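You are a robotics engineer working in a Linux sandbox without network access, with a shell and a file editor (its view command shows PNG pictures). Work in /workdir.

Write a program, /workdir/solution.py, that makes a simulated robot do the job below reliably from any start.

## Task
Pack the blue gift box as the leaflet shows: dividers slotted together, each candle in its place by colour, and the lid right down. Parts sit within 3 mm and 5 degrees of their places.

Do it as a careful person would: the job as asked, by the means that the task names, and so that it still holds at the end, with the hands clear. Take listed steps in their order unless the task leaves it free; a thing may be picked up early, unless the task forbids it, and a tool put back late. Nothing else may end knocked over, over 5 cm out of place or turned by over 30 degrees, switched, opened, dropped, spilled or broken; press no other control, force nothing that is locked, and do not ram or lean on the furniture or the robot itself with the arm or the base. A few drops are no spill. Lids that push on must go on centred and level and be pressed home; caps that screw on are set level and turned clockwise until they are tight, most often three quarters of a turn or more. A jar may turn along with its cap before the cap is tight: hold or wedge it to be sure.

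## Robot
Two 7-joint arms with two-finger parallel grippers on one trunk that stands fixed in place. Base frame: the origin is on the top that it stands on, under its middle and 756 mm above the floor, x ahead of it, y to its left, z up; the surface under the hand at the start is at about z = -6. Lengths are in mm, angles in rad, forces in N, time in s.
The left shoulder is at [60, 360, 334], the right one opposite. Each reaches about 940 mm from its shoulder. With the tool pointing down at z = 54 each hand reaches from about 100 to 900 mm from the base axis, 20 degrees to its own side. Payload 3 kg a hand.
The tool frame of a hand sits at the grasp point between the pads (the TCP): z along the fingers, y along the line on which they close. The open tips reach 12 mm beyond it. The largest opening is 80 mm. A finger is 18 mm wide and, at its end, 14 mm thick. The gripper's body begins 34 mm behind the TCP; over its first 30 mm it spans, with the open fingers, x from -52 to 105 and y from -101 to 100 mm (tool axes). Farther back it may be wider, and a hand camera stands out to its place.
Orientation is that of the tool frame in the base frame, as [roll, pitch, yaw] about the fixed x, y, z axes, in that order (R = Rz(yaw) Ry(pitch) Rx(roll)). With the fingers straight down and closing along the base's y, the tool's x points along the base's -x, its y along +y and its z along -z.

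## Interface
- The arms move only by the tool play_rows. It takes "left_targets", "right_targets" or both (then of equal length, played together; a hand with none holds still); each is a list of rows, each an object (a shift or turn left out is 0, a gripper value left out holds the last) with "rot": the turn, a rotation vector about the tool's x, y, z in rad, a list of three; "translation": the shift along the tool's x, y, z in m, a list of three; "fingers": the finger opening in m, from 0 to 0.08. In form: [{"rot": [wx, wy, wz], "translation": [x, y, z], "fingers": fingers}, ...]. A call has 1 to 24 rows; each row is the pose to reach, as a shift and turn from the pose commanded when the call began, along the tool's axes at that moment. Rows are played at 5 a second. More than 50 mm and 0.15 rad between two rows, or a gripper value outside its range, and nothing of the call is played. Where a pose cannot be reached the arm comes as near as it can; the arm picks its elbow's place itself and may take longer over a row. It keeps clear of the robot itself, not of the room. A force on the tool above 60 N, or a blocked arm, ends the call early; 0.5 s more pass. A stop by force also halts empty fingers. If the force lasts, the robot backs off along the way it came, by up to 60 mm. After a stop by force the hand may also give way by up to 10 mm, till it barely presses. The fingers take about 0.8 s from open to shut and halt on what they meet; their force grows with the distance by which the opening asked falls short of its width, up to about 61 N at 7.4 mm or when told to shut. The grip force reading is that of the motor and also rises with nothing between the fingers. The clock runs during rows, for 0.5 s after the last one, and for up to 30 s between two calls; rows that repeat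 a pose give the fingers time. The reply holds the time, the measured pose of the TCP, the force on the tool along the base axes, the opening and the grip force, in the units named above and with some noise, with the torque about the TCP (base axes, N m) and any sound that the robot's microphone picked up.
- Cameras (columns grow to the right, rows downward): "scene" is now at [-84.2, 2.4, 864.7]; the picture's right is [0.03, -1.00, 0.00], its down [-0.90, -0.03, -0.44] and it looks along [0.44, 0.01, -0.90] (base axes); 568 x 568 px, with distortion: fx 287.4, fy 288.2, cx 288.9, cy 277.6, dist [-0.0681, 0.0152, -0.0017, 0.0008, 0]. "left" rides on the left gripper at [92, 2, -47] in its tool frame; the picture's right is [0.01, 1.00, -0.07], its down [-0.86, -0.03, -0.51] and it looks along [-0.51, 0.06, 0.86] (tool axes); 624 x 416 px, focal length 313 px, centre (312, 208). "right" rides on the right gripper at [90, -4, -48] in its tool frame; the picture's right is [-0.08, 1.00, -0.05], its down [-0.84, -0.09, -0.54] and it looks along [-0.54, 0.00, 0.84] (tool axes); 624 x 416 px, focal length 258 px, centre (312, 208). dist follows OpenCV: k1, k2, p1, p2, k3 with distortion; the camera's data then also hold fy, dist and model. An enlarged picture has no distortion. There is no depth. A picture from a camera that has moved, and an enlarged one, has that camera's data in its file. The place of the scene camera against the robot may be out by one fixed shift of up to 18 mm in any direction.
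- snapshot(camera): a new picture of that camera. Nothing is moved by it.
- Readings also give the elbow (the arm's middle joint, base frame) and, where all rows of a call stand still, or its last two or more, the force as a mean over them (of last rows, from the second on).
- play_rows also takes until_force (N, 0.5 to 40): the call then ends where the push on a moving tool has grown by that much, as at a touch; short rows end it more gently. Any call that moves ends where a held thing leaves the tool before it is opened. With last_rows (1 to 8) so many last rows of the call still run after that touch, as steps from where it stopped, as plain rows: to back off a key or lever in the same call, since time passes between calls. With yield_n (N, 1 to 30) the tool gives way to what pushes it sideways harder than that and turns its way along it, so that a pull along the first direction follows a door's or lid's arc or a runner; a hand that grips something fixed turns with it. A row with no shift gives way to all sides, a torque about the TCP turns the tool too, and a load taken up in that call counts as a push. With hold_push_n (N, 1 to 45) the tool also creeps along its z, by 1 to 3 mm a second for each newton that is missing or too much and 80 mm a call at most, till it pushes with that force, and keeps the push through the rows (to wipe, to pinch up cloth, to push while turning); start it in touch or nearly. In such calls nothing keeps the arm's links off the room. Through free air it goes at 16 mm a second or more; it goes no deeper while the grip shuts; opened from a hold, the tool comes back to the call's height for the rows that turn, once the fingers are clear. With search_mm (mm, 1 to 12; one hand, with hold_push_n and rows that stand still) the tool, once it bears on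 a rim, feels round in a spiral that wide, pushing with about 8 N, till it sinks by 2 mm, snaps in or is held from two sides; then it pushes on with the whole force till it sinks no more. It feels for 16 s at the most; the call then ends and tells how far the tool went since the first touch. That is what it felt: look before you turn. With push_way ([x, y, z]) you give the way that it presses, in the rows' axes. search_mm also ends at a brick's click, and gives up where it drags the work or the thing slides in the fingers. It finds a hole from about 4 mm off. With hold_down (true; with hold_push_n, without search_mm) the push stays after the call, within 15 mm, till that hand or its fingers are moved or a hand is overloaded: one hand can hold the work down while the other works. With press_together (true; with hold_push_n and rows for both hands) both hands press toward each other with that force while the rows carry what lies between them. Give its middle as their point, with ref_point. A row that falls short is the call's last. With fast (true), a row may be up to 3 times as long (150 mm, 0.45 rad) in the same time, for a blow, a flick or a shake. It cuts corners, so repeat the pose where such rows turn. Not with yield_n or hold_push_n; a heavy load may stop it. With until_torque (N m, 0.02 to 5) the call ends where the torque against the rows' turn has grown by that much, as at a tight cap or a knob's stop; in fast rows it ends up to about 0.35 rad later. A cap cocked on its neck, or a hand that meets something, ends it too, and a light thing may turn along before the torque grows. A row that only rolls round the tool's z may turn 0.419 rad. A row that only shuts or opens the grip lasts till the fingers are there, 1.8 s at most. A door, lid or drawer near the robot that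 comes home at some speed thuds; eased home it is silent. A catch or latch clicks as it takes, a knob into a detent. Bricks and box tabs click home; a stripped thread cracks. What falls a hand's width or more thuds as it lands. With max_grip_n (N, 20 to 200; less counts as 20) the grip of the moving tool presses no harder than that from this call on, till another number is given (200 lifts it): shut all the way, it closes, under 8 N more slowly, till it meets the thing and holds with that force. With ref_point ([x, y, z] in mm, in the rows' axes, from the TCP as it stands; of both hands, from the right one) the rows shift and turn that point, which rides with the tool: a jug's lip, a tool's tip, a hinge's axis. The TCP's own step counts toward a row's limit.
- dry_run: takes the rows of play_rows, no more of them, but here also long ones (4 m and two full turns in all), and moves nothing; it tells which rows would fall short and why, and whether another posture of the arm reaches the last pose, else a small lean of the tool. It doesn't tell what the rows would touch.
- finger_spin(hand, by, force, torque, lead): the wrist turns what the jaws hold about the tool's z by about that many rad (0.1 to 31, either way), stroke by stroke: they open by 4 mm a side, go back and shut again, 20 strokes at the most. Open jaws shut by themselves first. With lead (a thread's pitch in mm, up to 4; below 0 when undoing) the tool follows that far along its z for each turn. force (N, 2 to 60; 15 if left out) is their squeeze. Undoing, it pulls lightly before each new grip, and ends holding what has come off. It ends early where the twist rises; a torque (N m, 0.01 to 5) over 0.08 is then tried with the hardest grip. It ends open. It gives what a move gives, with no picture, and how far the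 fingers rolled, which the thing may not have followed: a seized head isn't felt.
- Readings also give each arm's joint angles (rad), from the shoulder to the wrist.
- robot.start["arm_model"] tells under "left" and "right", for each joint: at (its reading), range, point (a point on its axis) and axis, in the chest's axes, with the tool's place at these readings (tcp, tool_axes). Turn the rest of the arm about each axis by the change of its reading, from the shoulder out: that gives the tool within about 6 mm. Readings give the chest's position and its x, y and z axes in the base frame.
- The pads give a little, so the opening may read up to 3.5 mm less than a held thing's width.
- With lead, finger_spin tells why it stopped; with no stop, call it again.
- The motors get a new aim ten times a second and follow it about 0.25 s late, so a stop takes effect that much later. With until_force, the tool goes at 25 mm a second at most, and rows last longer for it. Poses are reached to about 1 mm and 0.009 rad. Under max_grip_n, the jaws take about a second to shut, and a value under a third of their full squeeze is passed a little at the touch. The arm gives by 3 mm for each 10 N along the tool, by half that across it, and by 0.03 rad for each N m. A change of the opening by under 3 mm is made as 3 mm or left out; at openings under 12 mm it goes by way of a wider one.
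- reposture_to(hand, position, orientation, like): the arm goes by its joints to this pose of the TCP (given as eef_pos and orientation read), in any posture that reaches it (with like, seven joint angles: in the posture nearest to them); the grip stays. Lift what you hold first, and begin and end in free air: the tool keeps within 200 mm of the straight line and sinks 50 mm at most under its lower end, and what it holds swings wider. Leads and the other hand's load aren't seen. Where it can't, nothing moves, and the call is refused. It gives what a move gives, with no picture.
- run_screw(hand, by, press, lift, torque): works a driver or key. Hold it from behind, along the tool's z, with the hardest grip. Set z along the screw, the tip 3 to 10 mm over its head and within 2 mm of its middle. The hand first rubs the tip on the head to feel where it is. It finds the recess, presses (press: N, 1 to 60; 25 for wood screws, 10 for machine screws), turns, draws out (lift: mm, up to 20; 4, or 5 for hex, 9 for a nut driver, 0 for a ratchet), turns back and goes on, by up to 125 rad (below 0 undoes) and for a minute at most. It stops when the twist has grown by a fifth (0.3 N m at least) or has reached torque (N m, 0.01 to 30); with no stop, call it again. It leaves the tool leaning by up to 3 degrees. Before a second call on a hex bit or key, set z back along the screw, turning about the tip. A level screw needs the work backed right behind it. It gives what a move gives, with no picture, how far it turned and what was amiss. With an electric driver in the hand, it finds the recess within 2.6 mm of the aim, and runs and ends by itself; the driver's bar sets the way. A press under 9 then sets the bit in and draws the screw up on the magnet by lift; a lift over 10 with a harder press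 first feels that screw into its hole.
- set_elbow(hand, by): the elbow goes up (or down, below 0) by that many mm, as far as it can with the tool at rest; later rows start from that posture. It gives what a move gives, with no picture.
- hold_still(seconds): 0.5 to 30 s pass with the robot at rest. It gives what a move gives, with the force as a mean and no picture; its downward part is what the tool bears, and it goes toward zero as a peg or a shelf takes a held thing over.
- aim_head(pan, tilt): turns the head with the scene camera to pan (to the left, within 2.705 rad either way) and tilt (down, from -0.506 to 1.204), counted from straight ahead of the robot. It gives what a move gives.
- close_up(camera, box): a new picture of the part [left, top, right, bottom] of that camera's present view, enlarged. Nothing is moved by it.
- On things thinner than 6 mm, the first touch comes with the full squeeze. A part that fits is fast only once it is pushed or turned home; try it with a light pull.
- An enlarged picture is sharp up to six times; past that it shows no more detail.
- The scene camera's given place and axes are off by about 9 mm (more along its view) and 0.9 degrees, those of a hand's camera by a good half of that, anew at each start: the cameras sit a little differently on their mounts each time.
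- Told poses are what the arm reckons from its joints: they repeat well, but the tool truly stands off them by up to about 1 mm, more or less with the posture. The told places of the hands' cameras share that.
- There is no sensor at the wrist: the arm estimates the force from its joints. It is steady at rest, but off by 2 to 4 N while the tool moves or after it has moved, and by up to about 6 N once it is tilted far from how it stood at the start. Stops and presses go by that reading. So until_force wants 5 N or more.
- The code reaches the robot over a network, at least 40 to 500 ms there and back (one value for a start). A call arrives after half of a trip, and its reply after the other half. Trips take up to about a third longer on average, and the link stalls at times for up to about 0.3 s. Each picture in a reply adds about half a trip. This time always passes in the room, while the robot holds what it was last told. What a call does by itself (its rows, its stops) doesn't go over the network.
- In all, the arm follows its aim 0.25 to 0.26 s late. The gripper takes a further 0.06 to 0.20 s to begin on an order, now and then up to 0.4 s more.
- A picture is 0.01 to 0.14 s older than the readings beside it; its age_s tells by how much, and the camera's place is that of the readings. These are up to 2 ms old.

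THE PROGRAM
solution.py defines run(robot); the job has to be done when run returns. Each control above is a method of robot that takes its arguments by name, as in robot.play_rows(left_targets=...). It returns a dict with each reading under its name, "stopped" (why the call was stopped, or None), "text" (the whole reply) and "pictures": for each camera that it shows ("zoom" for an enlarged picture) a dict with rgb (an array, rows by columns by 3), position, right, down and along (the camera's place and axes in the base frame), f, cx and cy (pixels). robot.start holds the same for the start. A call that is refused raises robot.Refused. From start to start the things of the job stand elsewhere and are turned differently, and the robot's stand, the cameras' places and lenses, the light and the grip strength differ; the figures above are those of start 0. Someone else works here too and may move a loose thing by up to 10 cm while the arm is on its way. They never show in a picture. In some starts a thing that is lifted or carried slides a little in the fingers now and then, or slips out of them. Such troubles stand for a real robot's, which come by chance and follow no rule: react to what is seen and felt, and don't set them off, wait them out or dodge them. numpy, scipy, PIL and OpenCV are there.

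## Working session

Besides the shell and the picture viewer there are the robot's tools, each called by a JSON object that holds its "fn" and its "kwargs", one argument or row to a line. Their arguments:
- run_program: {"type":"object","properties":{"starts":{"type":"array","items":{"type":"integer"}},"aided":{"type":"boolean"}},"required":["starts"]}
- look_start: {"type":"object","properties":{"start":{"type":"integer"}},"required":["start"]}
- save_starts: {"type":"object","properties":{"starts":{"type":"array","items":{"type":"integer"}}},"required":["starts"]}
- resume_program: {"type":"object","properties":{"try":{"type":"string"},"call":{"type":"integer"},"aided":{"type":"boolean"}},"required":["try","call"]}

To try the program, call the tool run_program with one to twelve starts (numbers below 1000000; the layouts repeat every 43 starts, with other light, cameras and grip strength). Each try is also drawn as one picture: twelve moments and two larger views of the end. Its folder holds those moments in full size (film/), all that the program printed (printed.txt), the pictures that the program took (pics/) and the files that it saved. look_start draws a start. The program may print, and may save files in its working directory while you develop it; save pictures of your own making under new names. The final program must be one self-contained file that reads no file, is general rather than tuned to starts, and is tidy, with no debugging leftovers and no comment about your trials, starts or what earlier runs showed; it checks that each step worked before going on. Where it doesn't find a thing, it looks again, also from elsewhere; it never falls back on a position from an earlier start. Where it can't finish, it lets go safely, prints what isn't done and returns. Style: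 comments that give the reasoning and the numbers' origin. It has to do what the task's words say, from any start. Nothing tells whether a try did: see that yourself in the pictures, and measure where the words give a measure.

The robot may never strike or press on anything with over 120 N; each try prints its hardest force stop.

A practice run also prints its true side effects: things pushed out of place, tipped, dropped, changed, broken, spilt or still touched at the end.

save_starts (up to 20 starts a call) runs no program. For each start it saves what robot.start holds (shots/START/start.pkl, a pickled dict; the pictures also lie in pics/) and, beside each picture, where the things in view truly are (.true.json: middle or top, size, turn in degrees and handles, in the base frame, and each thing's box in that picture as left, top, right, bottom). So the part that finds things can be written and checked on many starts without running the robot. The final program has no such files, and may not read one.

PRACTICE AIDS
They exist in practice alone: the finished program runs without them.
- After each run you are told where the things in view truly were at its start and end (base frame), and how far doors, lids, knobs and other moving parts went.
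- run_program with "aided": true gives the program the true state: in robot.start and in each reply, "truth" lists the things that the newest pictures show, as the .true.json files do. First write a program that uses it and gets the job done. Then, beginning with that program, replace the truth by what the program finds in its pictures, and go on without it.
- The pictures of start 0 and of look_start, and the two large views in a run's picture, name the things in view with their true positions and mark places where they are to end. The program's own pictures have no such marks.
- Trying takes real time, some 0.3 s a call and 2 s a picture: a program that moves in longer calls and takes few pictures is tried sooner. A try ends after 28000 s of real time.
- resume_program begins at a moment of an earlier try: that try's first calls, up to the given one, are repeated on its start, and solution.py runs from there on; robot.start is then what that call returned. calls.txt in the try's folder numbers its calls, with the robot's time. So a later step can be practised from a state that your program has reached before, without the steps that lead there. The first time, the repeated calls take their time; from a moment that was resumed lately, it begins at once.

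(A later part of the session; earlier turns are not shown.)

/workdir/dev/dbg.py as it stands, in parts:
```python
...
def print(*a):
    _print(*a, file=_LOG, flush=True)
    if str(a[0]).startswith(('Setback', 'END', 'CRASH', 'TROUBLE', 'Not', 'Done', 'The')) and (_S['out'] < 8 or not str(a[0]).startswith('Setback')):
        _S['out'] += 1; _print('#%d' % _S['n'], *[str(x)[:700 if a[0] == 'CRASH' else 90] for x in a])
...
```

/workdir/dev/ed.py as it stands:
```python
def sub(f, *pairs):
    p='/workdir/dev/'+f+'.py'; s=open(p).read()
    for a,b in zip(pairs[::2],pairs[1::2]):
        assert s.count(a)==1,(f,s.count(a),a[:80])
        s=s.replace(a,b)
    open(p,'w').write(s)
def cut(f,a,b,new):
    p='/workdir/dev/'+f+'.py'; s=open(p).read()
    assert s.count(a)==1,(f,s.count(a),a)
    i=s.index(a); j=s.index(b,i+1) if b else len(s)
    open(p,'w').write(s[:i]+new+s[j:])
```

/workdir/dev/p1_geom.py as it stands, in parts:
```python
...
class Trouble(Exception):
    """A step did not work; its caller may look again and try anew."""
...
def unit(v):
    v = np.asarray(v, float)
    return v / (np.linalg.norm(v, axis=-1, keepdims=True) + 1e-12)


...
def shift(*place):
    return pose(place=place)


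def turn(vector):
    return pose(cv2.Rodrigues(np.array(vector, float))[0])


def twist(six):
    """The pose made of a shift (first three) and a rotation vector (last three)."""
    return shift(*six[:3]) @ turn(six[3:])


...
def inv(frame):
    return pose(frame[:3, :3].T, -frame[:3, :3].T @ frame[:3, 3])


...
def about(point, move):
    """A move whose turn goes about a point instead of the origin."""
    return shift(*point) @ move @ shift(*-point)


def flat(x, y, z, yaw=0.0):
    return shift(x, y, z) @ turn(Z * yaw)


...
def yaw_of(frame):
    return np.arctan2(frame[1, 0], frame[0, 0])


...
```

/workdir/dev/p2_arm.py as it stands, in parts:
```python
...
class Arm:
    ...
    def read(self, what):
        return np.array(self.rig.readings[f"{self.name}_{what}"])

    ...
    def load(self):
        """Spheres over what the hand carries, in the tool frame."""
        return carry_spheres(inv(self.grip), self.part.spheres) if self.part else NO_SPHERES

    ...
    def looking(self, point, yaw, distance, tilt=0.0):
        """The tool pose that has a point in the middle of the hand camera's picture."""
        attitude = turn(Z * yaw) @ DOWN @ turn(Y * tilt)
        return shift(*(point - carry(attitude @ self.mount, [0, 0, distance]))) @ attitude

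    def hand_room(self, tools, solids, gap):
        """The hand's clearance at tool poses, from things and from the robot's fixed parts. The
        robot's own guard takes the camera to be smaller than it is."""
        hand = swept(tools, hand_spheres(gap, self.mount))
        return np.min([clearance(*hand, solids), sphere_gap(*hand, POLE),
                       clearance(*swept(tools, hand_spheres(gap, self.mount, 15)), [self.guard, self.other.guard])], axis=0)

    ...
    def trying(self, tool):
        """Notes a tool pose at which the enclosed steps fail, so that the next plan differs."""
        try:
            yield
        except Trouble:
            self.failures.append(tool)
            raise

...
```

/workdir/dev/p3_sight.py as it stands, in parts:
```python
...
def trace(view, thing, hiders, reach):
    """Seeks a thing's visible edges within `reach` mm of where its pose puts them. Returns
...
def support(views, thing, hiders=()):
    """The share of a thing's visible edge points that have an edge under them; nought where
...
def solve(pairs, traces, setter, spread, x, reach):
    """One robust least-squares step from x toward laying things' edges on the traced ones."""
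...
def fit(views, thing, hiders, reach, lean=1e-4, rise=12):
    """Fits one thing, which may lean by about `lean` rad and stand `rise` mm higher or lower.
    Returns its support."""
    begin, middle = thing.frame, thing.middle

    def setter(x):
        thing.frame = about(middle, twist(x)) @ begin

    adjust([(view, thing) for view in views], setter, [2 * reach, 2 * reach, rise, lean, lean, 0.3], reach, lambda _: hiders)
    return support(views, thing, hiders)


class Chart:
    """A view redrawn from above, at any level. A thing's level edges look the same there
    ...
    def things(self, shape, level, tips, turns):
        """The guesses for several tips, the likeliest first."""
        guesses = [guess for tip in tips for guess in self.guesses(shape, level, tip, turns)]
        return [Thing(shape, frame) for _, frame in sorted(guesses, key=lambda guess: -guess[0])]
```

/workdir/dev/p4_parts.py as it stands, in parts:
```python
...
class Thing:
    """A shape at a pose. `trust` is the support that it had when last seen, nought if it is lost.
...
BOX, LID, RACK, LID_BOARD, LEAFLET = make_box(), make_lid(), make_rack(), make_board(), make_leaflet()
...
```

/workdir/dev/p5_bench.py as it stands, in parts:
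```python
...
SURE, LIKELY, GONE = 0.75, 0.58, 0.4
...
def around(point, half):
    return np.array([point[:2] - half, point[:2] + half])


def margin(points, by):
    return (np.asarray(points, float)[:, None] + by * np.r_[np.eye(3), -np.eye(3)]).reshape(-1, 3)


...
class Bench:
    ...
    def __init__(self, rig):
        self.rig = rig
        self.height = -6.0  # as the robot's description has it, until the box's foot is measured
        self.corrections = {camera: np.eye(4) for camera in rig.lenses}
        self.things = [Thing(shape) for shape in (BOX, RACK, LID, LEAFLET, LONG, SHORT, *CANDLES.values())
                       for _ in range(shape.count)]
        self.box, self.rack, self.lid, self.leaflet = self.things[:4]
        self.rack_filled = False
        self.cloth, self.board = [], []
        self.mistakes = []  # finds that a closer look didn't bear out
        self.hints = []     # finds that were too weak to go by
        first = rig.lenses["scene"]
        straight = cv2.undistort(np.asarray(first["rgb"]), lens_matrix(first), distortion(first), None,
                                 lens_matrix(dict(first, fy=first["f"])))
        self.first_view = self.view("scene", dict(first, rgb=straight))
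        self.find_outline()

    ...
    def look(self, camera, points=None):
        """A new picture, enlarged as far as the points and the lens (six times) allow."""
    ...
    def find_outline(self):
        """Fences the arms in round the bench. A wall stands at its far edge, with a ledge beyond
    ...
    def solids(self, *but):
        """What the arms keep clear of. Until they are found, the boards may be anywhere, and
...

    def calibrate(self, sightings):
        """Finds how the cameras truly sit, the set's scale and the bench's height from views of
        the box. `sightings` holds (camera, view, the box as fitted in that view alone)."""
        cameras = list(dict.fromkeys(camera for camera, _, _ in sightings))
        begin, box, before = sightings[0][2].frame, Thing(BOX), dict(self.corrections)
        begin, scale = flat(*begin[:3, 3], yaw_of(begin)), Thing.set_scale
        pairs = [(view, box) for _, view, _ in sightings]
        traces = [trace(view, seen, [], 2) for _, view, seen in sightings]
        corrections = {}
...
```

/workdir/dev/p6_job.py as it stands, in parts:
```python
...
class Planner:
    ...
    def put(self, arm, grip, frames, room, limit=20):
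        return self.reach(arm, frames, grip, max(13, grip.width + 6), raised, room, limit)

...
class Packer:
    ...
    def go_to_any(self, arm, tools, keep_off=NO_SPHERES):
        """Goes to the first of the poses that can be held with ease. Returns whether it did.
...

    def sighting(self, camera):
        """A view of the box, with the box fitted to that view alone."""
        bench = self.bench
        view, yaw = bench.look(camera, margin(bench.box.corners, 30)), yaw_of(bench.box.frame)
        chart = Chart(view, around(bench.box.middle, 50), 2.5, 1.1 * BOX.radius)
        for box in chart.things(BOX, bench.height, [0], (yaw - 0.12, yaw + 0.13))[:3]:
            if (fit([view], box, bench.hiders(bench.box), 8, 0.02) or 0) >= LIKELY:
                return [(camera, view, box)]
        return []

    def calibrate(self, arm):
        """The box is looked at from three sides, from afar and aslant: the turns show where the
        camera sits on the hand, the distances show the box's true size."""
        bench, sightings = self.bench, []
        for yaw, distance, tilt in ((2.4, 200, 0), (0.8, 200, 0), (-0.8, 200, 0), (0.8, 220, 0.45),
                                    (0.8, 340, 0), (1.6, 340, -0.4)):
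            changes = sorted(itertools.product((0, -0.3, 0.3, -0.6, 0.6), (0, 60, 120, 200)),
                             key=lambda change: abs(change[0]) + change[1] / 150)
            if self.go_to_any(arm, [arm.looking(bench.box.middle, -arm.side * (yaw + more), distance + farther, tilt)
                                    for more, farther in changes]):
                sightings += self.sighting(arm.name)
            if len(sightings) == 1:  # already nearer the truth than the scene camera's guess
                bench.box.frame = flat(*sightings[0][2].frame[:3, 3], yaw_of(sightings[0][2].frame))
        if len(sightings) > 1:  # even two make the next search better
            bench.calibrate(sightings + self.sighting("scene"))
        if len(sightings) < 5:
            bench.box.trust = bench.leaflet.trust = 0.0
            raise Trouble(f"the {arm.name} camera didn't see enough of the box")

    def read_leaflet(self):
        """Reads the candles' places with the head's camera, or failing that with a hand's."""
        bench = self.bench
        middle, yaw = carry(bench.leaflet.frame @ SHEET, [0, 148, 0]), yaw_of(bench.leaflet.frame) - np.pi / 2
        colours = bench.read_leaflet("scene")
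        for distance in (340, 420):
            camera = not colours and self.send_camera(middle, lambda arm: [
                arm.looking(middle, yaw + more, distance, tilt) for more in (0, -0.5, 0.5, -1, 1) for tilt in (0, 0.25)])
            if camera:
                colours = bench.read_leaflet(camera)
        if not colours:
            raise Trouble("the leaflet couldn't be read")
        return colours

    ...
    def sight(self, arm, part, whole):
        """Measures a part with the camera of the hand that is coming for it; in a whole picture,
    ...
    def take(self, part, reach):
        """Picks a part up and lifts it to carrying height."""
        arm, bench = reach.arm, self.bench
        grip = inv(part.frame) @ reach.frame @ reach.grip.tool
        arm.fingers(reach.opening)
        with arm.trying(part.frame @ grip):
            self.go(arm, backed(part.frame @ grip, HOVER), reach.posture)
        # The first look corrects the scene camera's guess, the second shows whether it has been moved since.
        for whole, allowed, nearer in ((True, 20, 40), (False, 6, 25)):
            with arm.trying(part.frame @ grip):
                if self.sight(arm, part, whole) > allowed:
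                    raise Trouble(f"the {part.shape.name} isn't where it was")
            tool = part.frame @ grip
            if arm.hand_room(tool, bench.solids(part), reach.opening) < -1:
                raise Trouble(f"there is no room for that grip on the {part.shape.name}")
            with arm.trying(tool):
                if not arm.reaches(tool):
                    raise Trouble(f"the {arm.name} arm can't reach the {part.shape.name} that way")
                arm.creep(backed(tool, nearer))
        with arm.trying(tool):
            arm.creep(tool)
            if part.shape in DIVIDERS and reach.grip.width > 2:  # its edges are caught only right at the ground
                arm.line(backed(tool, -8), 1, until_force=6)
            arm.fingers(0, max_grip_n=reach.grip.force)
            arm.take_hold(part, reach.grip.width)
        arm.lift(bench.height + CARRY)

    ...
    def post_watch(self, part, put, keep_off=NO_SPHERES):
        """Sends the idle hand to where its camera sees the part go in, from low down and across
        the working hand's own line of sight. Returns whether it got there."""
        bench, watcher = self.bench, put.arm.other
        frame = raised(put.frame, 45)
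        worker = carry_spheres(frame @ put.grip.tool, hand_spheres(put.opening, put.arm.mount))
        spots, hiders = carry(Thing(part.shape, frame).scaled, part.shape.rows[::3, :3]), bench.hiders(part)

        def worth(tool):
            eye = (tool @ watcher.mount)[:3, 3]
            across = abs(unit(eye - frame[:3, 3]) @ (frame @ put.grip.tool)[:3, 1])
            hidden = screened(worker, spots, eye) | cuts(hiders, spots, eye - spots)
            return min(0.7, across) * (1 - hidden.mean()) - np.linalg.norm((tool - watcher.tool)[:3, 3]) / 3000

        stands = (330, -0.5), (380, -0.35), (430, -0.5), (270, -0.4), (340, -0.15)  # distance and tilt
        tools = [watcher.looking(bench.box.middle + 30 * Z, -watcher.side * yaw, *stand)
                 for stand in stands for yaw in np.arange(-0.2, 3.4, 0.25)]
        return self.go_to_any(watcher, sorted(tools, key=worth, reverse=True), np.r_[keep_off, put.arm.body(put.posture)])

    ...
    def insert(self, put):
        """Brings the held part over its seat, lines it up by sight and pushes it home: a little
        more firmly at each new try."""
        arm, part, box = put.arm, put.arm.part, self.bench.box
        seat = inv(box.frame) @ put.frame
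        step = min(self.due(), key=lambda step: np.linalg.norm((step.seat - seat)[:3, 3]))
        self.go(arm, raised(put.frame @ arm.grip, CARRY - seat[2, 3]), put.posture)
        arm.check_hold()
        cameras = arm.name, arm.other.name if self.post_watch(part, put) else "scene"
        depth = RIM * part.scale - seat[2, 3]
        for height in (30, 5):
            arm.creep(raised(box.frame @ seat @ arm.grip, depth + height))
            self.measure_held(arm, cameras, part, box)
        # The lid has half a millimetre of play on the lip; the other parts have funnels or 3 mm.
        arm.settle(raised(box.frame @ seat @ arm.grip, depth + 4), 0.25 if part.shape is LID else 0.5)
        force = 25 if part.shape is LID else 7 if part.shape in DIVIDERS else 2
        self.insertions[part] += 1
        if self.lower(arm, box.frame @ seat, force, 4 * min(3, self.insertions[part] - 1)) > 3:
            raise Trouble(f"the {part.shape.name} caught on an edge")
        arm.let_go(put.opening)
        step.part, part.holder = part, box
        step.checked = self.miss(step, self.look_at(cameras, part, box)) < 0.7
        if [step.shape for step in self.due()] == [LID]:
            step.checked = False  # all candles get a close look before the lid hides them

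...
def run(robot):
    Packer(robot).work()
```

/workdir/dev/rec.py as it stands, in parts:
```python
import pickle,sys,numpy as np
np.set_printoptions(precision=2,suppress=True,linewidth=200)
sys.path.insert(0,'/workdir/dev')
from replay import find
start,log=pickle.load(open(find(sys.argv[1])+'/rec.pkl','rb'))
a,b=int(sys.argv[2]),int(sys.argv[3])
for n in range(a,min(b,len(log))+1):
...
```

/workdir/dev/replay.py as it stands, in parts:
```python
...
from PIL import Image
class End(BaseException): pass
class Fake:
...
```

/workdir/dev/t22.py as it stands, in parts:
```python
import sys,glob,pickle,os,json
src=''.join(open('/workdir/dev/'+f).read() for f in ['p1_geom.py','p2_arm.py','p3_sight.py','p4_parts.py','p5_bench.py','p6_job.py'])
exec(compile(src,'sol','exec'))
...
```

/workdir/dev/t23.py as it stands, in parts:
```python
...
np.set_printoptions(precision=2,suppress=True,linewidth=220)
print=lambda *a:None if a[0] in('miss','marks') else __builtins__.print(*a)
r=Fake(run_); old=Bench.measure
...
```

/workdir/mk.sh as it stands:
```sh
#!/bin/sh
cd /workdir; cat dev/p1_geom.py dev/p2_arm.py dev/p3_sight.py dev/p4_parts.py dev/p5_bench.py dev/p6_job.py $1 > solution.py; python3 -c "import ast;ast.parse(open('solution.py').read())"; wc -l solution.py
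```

View /workdir/m.png

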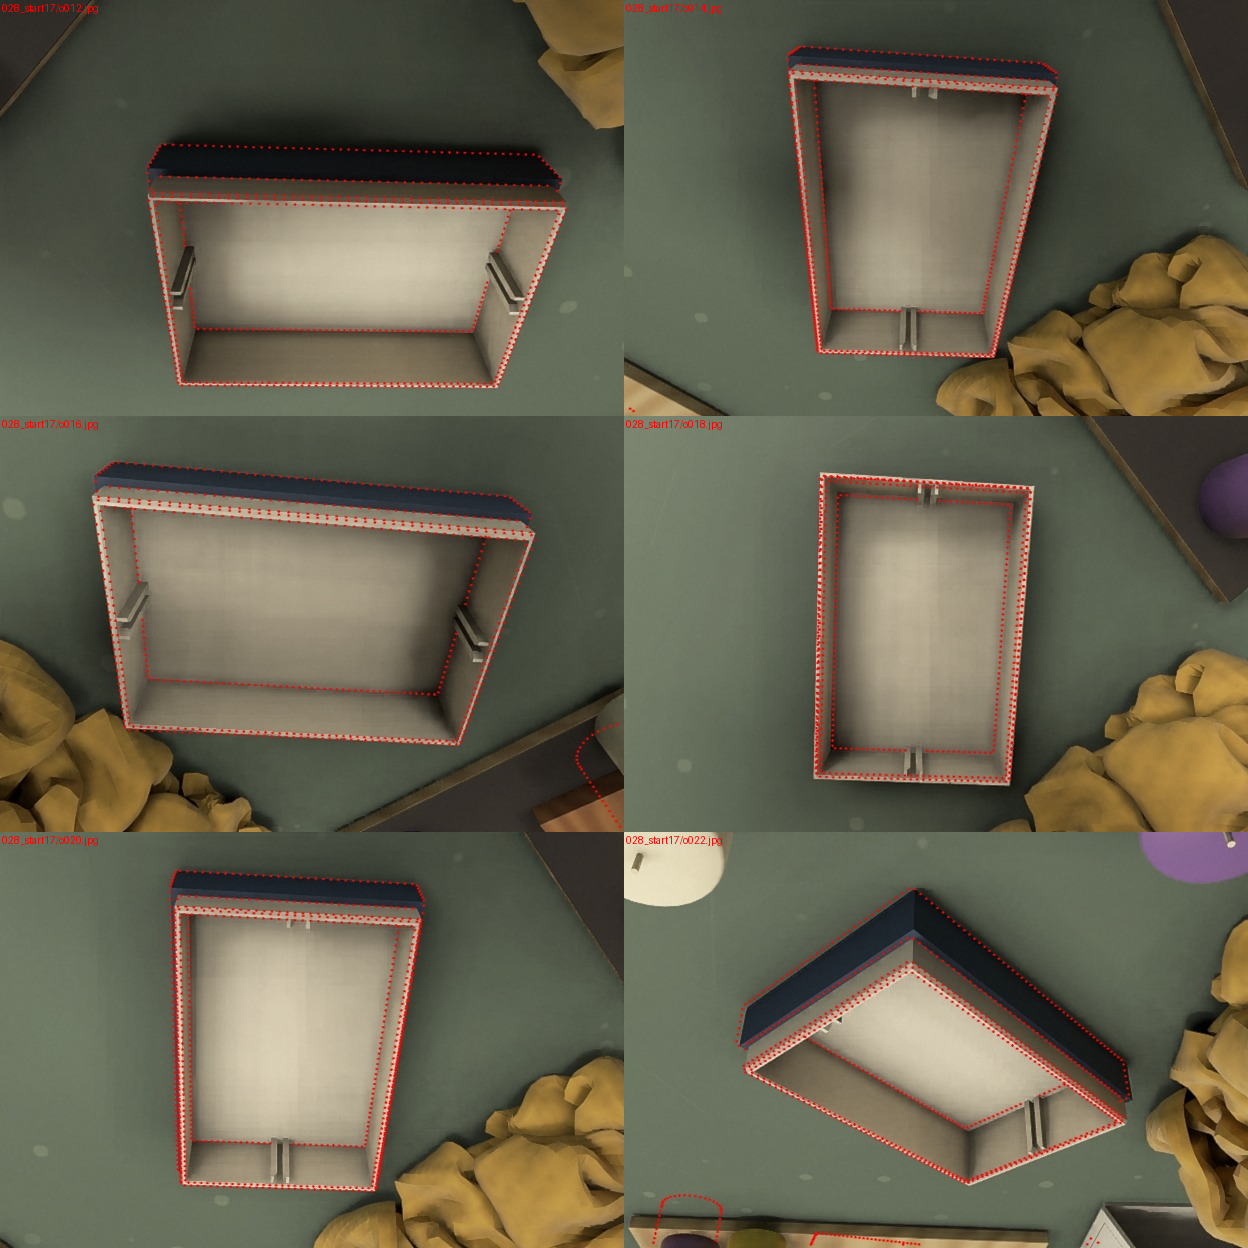

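```bash
cd /workdir && sed -i "s/None if a\[0\] in/None if str(a[0]) in/" dev/t23.py && OMP_NUM_THREADS=1 python3 dev/t23.py 028_start18 394 2>&1 | tail -4
```

```text
Setback: the purple candle isn't where it was.
before [365.47  61.92  -0.2    0.     0.     1.02]
the box isn't where it was
[363.34  60.65  -0.91   0.     0.     1.02] [None, 0.43109540636042404] 0.43109540636042404 [array([0., 0., 0., 0., 0., 0.]), array([-0.05, -0.  ,  1.29, -0.  ,  0.  , -0.  ])]
```

View /workdir/m.png

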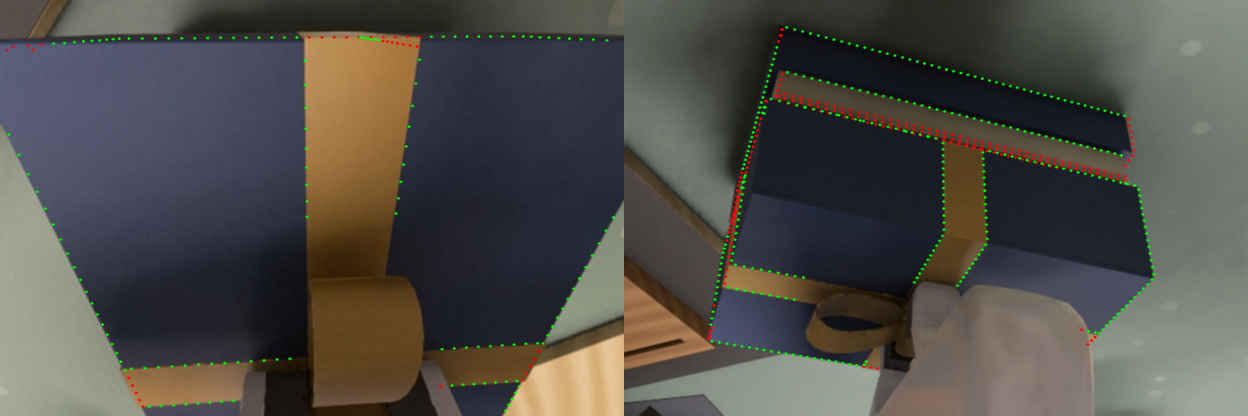

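```bash
cd /workdir && for d in runs/02[4578]*; do grep -E "measure_held  -> lid" $d/log.txt | tail -2 | sed -E 's/.*lid box//; s/ +/ /g; s/gap.*ERR/ERR/' | sed "s/^/${d#*start}/" ; grep -A1 "measure_held  -> lid" $d/log.txt | grep lower | cut -d'>' -f2; done | cut -c1-150
```

```text
13 [343.2 52.8 -4.5 0. -0. -24.9] grip [-0.1 0. 57.1 0.3 0. 0. ] sup (None,0.72,0.77,0.81) ERR[-0.4 0.1 0.3] tilt 0
13 [343.2 53. -4.8 0. -0. -25. ] grip [-0.1 -0.3 56.9 0.4 0.1 0. ] sup (None,0.66,0.79,0.81) ERR[-0.5 0.5 0.4] tilt 0
 0.4 F[-3.4 -3.7 20.2]
16 [375.4 92.6 1.6 0. 0. -6.4] grip [-0.3 -0.3 56.9 0.1 -0.1 -0. ] sup (None,0.82,0.82,0.89) ERR[ 0.6 -0.6 1.2] tilt 0
16 [375. 92.4 1.1 0. 0. -6.5] grip [-0.5 -0.4 56.4 0.1 -0.1 -0. ] sup (None,0.62,0.73,0.89) ERR[-0. -0.2 1.8] tilt 0
 -0.0 F[-3.5 -2.2 13.4]
22 [275.3 56.3 -2.7 0. 0. 80.3] grip [ 0.1 -0.3 57.9 0.1 0. 0. ] sup (None,0.77,0.88,0.82) ERR[ 0.5 0.7 -0.2] tilt 0
22 [274.9 56.5 -2.5 0. 0. 80.3] grip [-0.3 -0.2 57.7 0.1 -0. -0. ] sup (None,0.61,0.79,0.89) ERR[ 0.2 0.3 -0.2] tilt 0
 0.0 F[ 0.2  1.2 15.1]
5 [355.4 -94.5 -0.1 0. 0. -44.1] grip [-0.5 -0.2 60.1 -0. 0. 0. ] sup (None,0.80,0.89,0.84) ERR[ 0.6 -0.1 2. ] tilt 0
5 [355.6 -94.2 -0.5 0. 0. -44.1] grip [-0.1 -0.3 60.3 0. 0.1 0. ] sup (None,0.66,0.80,0.77) ERR[0.7 0.2 1.4] tilt 0
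 0.5 F[-1.1 -4.3 18.9]
6 [301.9 16.7 -4.8 0. 0. 31.8] grip [11.1 -0.3 55.8 -0. 11.2 -0. ] sup (0.72,0.78,0.88,0.90) ERR[-0.1 -0. 1.1] tilt 0
6 [302.1 16.7 -5. 0. 0. 31.8] grip [11.3 -0.3 55.7 0. 11.1 -0. ] sup (None,0.62,0.88,0.92) ERR[-0.1 0.3 1.2] tilt 0
 -1.0 F[-1.4 -2.9 19.7]
12 [293.9 82.6 -4.8 0. 0. 26.3] grip [ 0.1 0.5 58.7 0.1 -0.1 -0. ] sup (None,0.77,0.79,0.89) ERR[-0.4 -0.9 0.4] tilt 0
12 [293.5 81.8 -6. 0. 0. 26.2] grip [ 0.2 0.4 58.4 0.1 -0.1 -0. ] sup (None,0.67,0.79,0.85) ERR[-0.3 -0.3 -0.5] tilt 0
 0.7 F[-1.8 -3.1 15.5]
19 [326.6 -17.2 -3.8 0. 0. 41. ] grip [ 0.8 -0.1 56.9 0.2 0.2 0. ] sup (None,0.76,0.75,0.84) ERR[0.2 0.3 1.4] tilt 0
19 [326.9 -17.5 -4.3 0. 0. 41.1] grip [ 0.5 -0.1 56.9 0.2 0. 0. ] sup (None,0.80,0.90,0.73) ERR[0.7 0.1 0.5] tilt 0
 0.2 F[-1.1 -4.5 22.4]
24 [304.2 34.6 -6.7 0. -0. 4.9] grip [ 0.1 -0.2 59. -0.1 0.1 0. ] sup (None,0.86,0.91,0.87) ERR[0.3 0.4 1. ] tilt 0
24 [304.1 34.4 -6.8 0. -0. 4.9] grip [ 0. -0. 58.7 -0.1 0.1 0. ] sup (None,0.64,0.90,0.84) ERR[-0.1 0.8 0.8] tilt 0
 0.1 F[-3.4 -5.  17.4]
27 [367. 21.6 -3.7 0. 0. 84. ] grip [ 0.2 -0.4 58.6 -0.1 -0.1 -0. ] sup (None,0.79,0.77,0.86) ERR[0.5 0.1 0.5] tilt 0
27 [366.5 21.8 -4. 0. 0. 84. ] grip [ 0.2 0.4 58.8 -0.2 -0.1 -0. ] sup (None,0.59,0.79,0.90) ERR[-0.5 -0.2 -0.3] tilt 0
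 -0.5 F[-1.6 -2.  15.6]
4 [320.1 86.4 -3.9 -0. -0. -73.5] grip [12.4 -0.5 60.6 0.2 11.5 0. ] sup (0.76,0.76,0.92,0.79) ERR[-0.9 0.9 0.1] tilt 0
4 [320. 86.5 -3.9 -0. -0. -73.4] grip [12.3 -0.3 60.5 0.1 11.6 0. ] sup (None,0.64,0.90,0.80) ERR[-0. 0.4 0.6] tilt 0
 0.2 F[-2.1 -2.8 17. ]
15 [384.2 9.8 -5.7 0. 0. 75.2] grip [-0.2 0.3 56.5 -0.1 -0.1 0. ] sup (None,0.77,0.89,0.88) ERR[ 0.3 -0.1 0.6] tilt 0
15 [384.2 10. -5.9 0. 0. 75.3] grip [-0.6 0.2 56.6 -0.1 -0.3 0. ] sup (None,0.77,0.90,0.80) ERR[-0.1 0.3 0.4] tilt 0
 -0.4 F[-5.8 -2.2 16.9]
9 [411.2 174.9 -2.9 0. 0. -27. ] grip [ 0.2 -0.2 54.9 0.2 0.1 0. ] sup (None,0.84,0.85,0.85) ERR[0.1 0.3 0.4] tilt 0
9 [411. 174.5 -2.8 0. 0. -26.9] grip [ 0.3 -0.2 55.1 0.2 -0. -0. ] sup (None,0.70,0.75,0.85) ERR[ 0.3 -0.3 1.6] tilt 0
 -0.1 F[-1.  -2.6 14.7]
10 [298.4 50.7 -0.3 0. -0. -0.9] grip [11.5 -0.9 56. 0.2 11.5 0. ] sup (None,0.81,0.87,0.87) ERR[0. 0.4 0.7] tilt 0
10 [298. 50.7 -0.6 0. -0. -0.9] grip [11.3 -0.8 56.4 0.2 11.5 0. ] sup (None,0.62,0.88,0.84) ERR[-0.1 0.5 0.7] tilt 0
 -0.5 F[-2.4 -2.7 18.9]
11 [429.9 -74.6 -1.1 -0. -0. -50. ] grip [-0.5 0.1 58.3 -0. -0.4 -0. ] sup (None,0.80,0.88,0.75) ERR[-0.5 -0.3 0.6] tilt 0
11 [429.6 -74.9 -1.7 -0. -0. -49.9] grip [-0.7 0.1 58.2 -0. -0.5 0. ] sup (None,0.65,0.80,0.81) ERR[-0.4 -0.5 0.1] tilt 0
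 -1.4 F[-4.  -2.9 17. ]
13 [343.2 51.8 -4.6 -0. -0. -25.3] grip [ 0.5 -0.1 57.8 0.1 0. -0. ] sup (None,0.70,0.79,0.82) ERR[-0.3 0.2 0.9] tilt 0
13 [342.9 51.9 -4.7 -0. -0. -25.3] grip [ 0.4 -0.1 58.2 0.1 0. -0. ] sup (None,0.64,0.80,0.79) ERR[-0.4 -0.2 0.7] tilt 0
 -0.1 F[-1.1 -4.7 18.8]
14 [342.5 -14.1 -5. 0. 0. 29. ] grip [-0.1 0.4 57.2 -0.1 -0.3 0. ] sup (None,0.77,0.92,0.74) ERR[-0.4 0.8 0.3] tilt 0
14 [342.8 -14.7 -5.6 0. 0. 29.1] grip [-0.2 0.4 57.4 -0.1 -0.4 0. ] sup (None,0.69,0.88,0.86) ERR[-0.2 0.8 -0.6] tilt 0
 0.5 F[-4.  -4.3 21.8]
17 [406.8 39.6 -2.5 0. 0. -47.1] grip [12.4 0. 58.1 -0.1 11.5 -0. ] sup (0.77,0.81,0.89,0.89) ERR[ 0.8 -0.3 0.6] tilt 0
17 [406.7 39.5 -2.8 0. 0. -47. ] grip [12.3 -0. 58.4 -0.1 11.4 -0. ] sup (None,0.62,0.89,0.74) ERR[ 1. -0.3 0.8] tilt 0
 -0.2 F[-0.5 -2.9 16.6]
18 [364.6 62.1 -0.3 -0. -0. 58.3] grip [ 0.6 -0. 68. 0.1 -0.3 0. ] sup (None,0.66,0.91,0.81) ERR[-0.7 0.1 0.2] tilt 0
18 [363.4 61.9 -0.6 -0. -0. 58.3] grip [ 0.8 -0.1 67.9 0.2 -0.2 -0. ] sup (None,0.59,0.82,0.82) ERR[-0.5 -0.4 1. ] tilt 0
 0.3 F[-0.7 -1.8 15.6]
23 [274. -22.9 0.6 0. 0. 9. ] grip [-13. 0.2 59.4 -0.3 -11.8 -0. ] sup (None,0.77,0.77,0.77) ERR[0.7 0.9 1.5] tilt 0
23 [273.9 -23.2 -0.1 0. 0. 9. ] grip [-12.6 0.3 59.4 -0.3 -11.8 0. ] sup (None,0.69,0.87,0.70) ERR[0.7 0.5 1.1] tilt 1
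 0.8 F[-3.5 -4.  26.1]
7 [228.3 -53.7 -7. 0. 0. 57.8] grip [-12.3 0.2 66.2 0.3 -10.9 0. ] sup (None,0.72,0.89,0.90) ERR[0.2 0.5 0.9] tilt 1
7 [228.9 -53.7 -6.9 0. 0. 57.7] grip [-12.2 0.2 66.1 0.3 -10.8 -0. ] sup (None,0.58,0.80,0.88) ERR[-0.3 0.6 1.1] tilt 0
 0.3 F[-3.7 -3.5 23.2]
```

```bash
cd /workdir && python3 - <<'EOF'
import sys; sys.path.insert(0,'/workdir/dev')
from ed import *
sub('p3_sight','''    begin, middle = thing.frame, thing.middle

    def setter(x):
        thing.frame = about(middle, twist(x)) @ begin
''','''    begin, middle = thing.frame, thing.middle
    idle = begin[:3, 2] * isinstance(thing.shape, Candle)  # a turn about this axis doesn't show

    def setter(x):
        thing.frame = about(middle, shift(*x[:3]) @ turn(x[3:] - idle * (idle @ x[3:]))) @ begin
''')
cut('p5_bench','    def calibrate(self, sightings):',None,'''    def sight_box(self, camera):
        """Adds a view of the box to those that calibrate the cameras. Returns whether it showed there."""
        view, hiders, yaw = self.look(camera, margin(self.box.corners, 30)), self.hiders(self.box), yaw_of(self.box.frame)
        chart = Chart(view, around(self.box.middle, 50), 2.5, 1.1 * BOX.radius)
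        boxes = [Thing(BOX, self.box.frame), *chart.things(BOX, self.height, [0], (yaw - 0.12, yaw + 0.13))[:3]]
        for box in boxes * 2:  # a fit that has caught on a neighbouring edge mostly comes free in a second go
            box.trust = fit([view], box, hiders, 8, 0.02) or 0
        box = max(boxes, key=lambda box: box.trust)
        if box.trust >= LIKELY:
            self.sightings.append((camera, view, trace(view, box, hiders, 2)))
            self.calibrate()
        return box.trust >= LIKELY

    def calibrate(self):
        """Finds how the cameras truly sit, the set's scale and the bench's height, such that all
        sightings show one and the same box."""
        names, views, traces = zip(*self.sightings)
        cameras, box, scale = list(dict.fromkeys(names)), Thing(BOX), Thing.set_scale
        pairs, corrections = [(view, box) for view in views], {}

        def setter(x):
            box.frame, Thing.set_scale = self.box.frame @ flat(*x[:4]), 1 + x[4]
            moves = [twist(six) for six in x[5:].reshape(-1, 6)]
            corrections.update(zip(cameras, moves))
            for camera, view, own in zip(names, views, moves[len(cameras):]):
                view.frame = view.told @ corrections[camera] @ own

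        # The spreads of each camera, and of the arm in each view, are those of the robot's description.
        errors = [(14, 0.016) if camera == "scene" else (6, 0.009) for camera in cameras] + [(0.5, 0.0012)] * len(views)
        spread = np.r_[20, 20, 20, 0.05, 0.03, np.repeat(errors, 3)]
        x = np.zeros(len(spread))
        for reach in (30, 10, 4, 2):
            x = solve(pairs, traces, setter, spread, x, reach)
        adjust(pairs, setter, spread, 2, lambda _: self.hiders(self.box), x)
        if min(support([view], box, self.hiders(self.box)) or 0 for view in views) < GONE or abs(x / spread).max() > 5:
            Thing.set_scale, self.sightings, self.box.trust = scale, [], 0.0
            raise Trouble("the views of the box don't agree")
        for arm in self.rig.arms.values():
            if arm.name in corrections:
                arm.mount = arm.mount @ inv(self.corrections[arm.name]) @ corrections[arm.name]
        self.corrections.update(corrections)
        self.box.frame, self.height = box.frame, box.frame[2, 3]
        self.first_view.frame = self.first_view.told @ self.corrections["scene"]
''')
sub('p5_bench','''        self.hints = []     # finds that were too weak to go by
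''','''        self.hints = []     # finds that were too weak to go by
        self.sightings = []  # of the box: camera, view and the edges traced in it
''')
cut('p6_job','    def sighting(self, camera):','    def read_leaflet(self):','''    def calibrate(self, arm):
        """The box is looked at from three sides, from above, from afar and aslant: the turns show
        where the camera sits on the hand, the distances show the box's true size."""
        bench, seen = self.bench, 0
        changes = sorted(itertools.product((0, -0.3, 0.3, -0.6, 0.6), (0, 60, 120, 200)),
                         key=lambda change: abs(change[0]) + change[1] / 150)
        for yaw, distance, tilt in ((2.4, 200, 0), (0.8, 200, 0), (-0.8, 200, 0), (0.8, 220, 0.45),
                                    (0.8, 340, 0), (1.6, 340, -0.4)):
            if self.go_to_any(arm, [arm.looking(bench.box.middle, -arm.side * (yaw + more), distance + farther, tilt)
                                    for more, farther in changes]):
                seen += bench.sight_box(arm.name)
        if seen and bench.sight_box("scene"):
            bench.find_outline()
        if seen < 5:
            bench.box.trust = bench.leaflet.trust = 0.0
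            bench.sightings = []  # the box may have been moved
            raise Trouble(f"the {arm.name} camera didn't see enough of the box")

''')
sub('p6_job','''            if arm.hand_room(tool, bench.solids(part), reach.opening) < -1:
                raise Trouble(f"there is no room for that grip on the {part.shape.name}")
            with arm.trying(tool):
''','''            with arm.trying(tool):
                if arm.hand_room(tool, bench.solids(part), reach.opening) < -1:
                    raise Trouble(f"there is no room for that grip on the {part.shape.name}")
''','''        """Sends the idle hand to where its camera sees the part go in, from low down and across
        the working hand's own line of sight. Returns whether it got there."""''','''        """Sends the idle hand to where its camera sees the part go in, from low down and across
        the working hand's own line of sight. Under the lid only the box's sides show, so there
        it looks at a corner. Returns whether it got there."""''',
'''            across = abs(unit(eye - frame[:3, 3]) @ (frame @ put.grip.tool)[:3, 1])
''','''            axes = frame[:3, :2] if part.shape is LID else (frame @ put.grip.tool)[:3, 1:2]
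            across = abs(unit(eye - frame[:3, 3]) @ axes).min()
''','''        for height in (30, 5):
''','''        for height in (45, 24) if part.shape is LID else (30, 5):  # a lower lid would shade the box's rim
''')
EOF
cat > dev/t24.py <<'EOF'
# new calibration on recorded pictures
import sys,glob,pickle,os,json,time
sys.path.insert(0,'/workdir/dev')
from replay import *
src=''.join(open('/workdir/dev/'+f).read() for f in ['p1_geom.py','p2_arm.py','p3_sight.py','p4_parts.py','p5_bench.py','p6_job.py'])
exec(compile(src,'sol','exec'))
np.set_printoptions(precision=1,suppress=True,linewidth=220)
def skip(self,*a):
    while r.log[r.i][0]!='close_up':
        if not isinstance(r.log[r.i][2],str): self.rig.readings.update(r.log[r.i][2])
        r.i+=1
    return True
Packer.go_to_any=skip; Packer.withdraw=skip
oc=Packer.calibrate; osolve=adjust
def adjust(p,s,spread,*a):
    global worst
    x=osolve(p,s,spread,*a)
    if len(x)>10: worst=max(worst,abs(x/spread).max())
    return x
def cal(self,arm):
    oc(self,arm); b=self.bench
    print('  ',arm.name[0],len(b.sightings),b.box.frame[:3,3]-[*t['centre'][:2],t['foot_top_z'][0]],'%.4f'%Thing.set_scale,'min sup %.2f'%min(support([s[1]],b.box) for s in b.sightings),'worst %.1f'%worst,end='')
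    if arm.name=='right': raise End()
Packer.calibrate=cal
for run_ in sys.argv[1:]:
    if not os.path.exists(run_+'/rec.pkl'): continue
    s=run_.split('start')[1]; worst=0
    t=[t for t in json.load(open(f'/workdir/shots/{int(s)%43}/pics/000_scene.true.json'))['things'] if t['name']=='gift box'][0]
    Thing.set_scale=1.0; r=Fake(run_); t0=time.process_time(); print(s,end='')
    try: run(r)
    except End: pass
    print(' cpu %.0f'%(time.process_time()-t0))
EOF
export OMP_NUM_THREADS=1; (python3 dev/t24.py runs/028_* runs/027_* > /tmp/a.txt 2>&1 &  python3 dev/t24.py runs/025_start{12,19,24,27,4} runs/024_start{22,6,5,16} > /tmp/b.txt 2>&1; wait); cat /tmp/a.txt /tmp/b.txt
```

```text
10   l 7 [-0.3 -0.4  0.8] 0.9769 min sup 0.80 worst 2.0   r 14 [-0.2 -0.5  0.8] 0.9762 min sup 0.80 worst 2.0 cpu 19
11   l 7 [ 0.2 -0.2  0.8] 1.0204 min sup 0.70 worst 1.1   r 14 [-0.  -0.3  0.6] 1.0191 min sup 0.70 worst 1.5 cpu 17
13   l 7 [0.2 0.5 0.4] 1.0119 min sup 0.74 worst 2.6   r 14 [0.1 0.4 0.1] 1.0113 min sup 0.74 worst 2.6 cpu 18
14   l 7 [ 0.1 -0.9  0.2] 0.9908 min sup 0.80 worst 1.2   r 14 [ 0.1 -0.2  0.3] 0.9862 min sup 0.77 worst 1.6 cpu 16
17   l 7 [-0.4 -0.1  2.4] 1.0138 min sup 0.73 worst 1.8   r 14 [-0.1 -0.3  1.4] 1.0113 min sup 0.73 worst 2.1 cpu 17
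18   l 7 [-0.6  0.1  0.1] 1.0307 min sup 0.81 worst 1.2   r 14 [-0.7 -0.1  0. ] 1.0315 min sup 0.75 worst 2.4 cpu 17
23DIVERGED at 25 close_up close_up
 cpu 6
7   l 7 [-0.3 -0.  -0.2] 1.0246 min sup 0.82 worst 1.1   r 14 [-0.2 -0.5  0.2] 1.0266 min sup 0.71 worst 1.6 cpu 17
15   l 7 [ 0.4 -0.3  0.2] 0.9615 min sup 0.81 worst 1.6   r 14 [ 0.2 -0.1  0.5] 0.9604 min sup 0.81 worst 1.6 cpu 19
9   l 7 [-0.3 -0.3  0.8] 0.9618 min sup 0.71 worst 2.4   r 14 [-0.4 -0.5  0.6] 0.9636 min sup 0.71 worst 2.4 cpu 18
12   l 7 [-0.   0.4  0.2] 1.0283 min sup 0.83 worst 1.3   r 14 [-0.2  0.3  0.3] 1.0289 min sup 0.72 worst 1.4 cpu 17
19   l 7 [ 0.1 -0.1  0.4] 0.9780 min sup 0.77 worst 1.2   r 14 [0.1 0.1 0.8] 0.9778 min sup 0.74 worst 1.3 cpu 16
24   l 7 [-0.5 -0.1  0.5] 1.0185 min sup 0.82 worst 1.3   r 14 [-0.3  0.1  0.7] 1.0159 min sup 0.82 worst 1.7 cpu 19
27   l 7 [-0.3 -0.3  0.4] 1.0312 min sup 0.82 worst 1.2   r 14 [-0.3 -0.4  0.3] 1.0310 min sup 0.72 worst 1.7 cpu 18
4   l 7 [-0.3 -0.7  1. ] 0.9857 min sup 0.78 worst 1.9   r 14 [-0.5 -0.2  0.7] 0.9826 min sup 0.78 worst 2.1 cpu 16
22   l 7 [-0.2 -0.   0.1] 1.0099 min sup 0.83 worst 1.2   r 14 [-0.1 -0.  -0. ] 1.0087 min sup 0.76 worst 1.3 cpu 18
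6   l 7 [-0.5 -0.1  0.9] 0.9706 min sup 0.83 worst 1.4   r 14 [-0.3 -0.3  0.8] 0.9707 min sup 0.70 worst 1.4 cpu 18
5   l 7 [-0.  -0.1  0.7] 1.0336 min sup 0.76 worst 1.1DIVERGED at 29 close_up close_up
 cpu 8
16   l 7 [ 0.2 -0.4  1.2] 0.9800 min sup 0.75 worst 1.7   r 14 [ 0.4 -0.6  1.4] 0.9778 min sup 0.75 worst 1.7 cpu 22
```

```bash
cd /workdir && python3 dev/rec.py 028_start23 10 27 | cut -c1-40 | tr '\n' '|'; ./mk.sh dev/dbg.py
```

```text
10 close_up scene|11 reposture_to left [303. 396. 162.] {}|12 reposture_to left [213. 255.  86.] {}|13 reposture_to left [308. -22. 122.] {}|14 close_up left|15 reposture_to left [259.   5. 128.] {}|16 close_up left|17 reposture_to left [249. -37. 128.] {}|18 close_up left|19 reposture_to left [293. -28. 149.] {}|20 close_up left|21 reposture_to left [270.  29. 112.] {}|22 reposture_to left [313.  74. 148.] {}|23 reposture_to left [351. 155. 178.] {}|24 close_up left|25 close_up scene|26 reposture_to left [320. 520. 330.] {}|27 reposture_to right [287. -34. 138.] {|2278 solution.py
```

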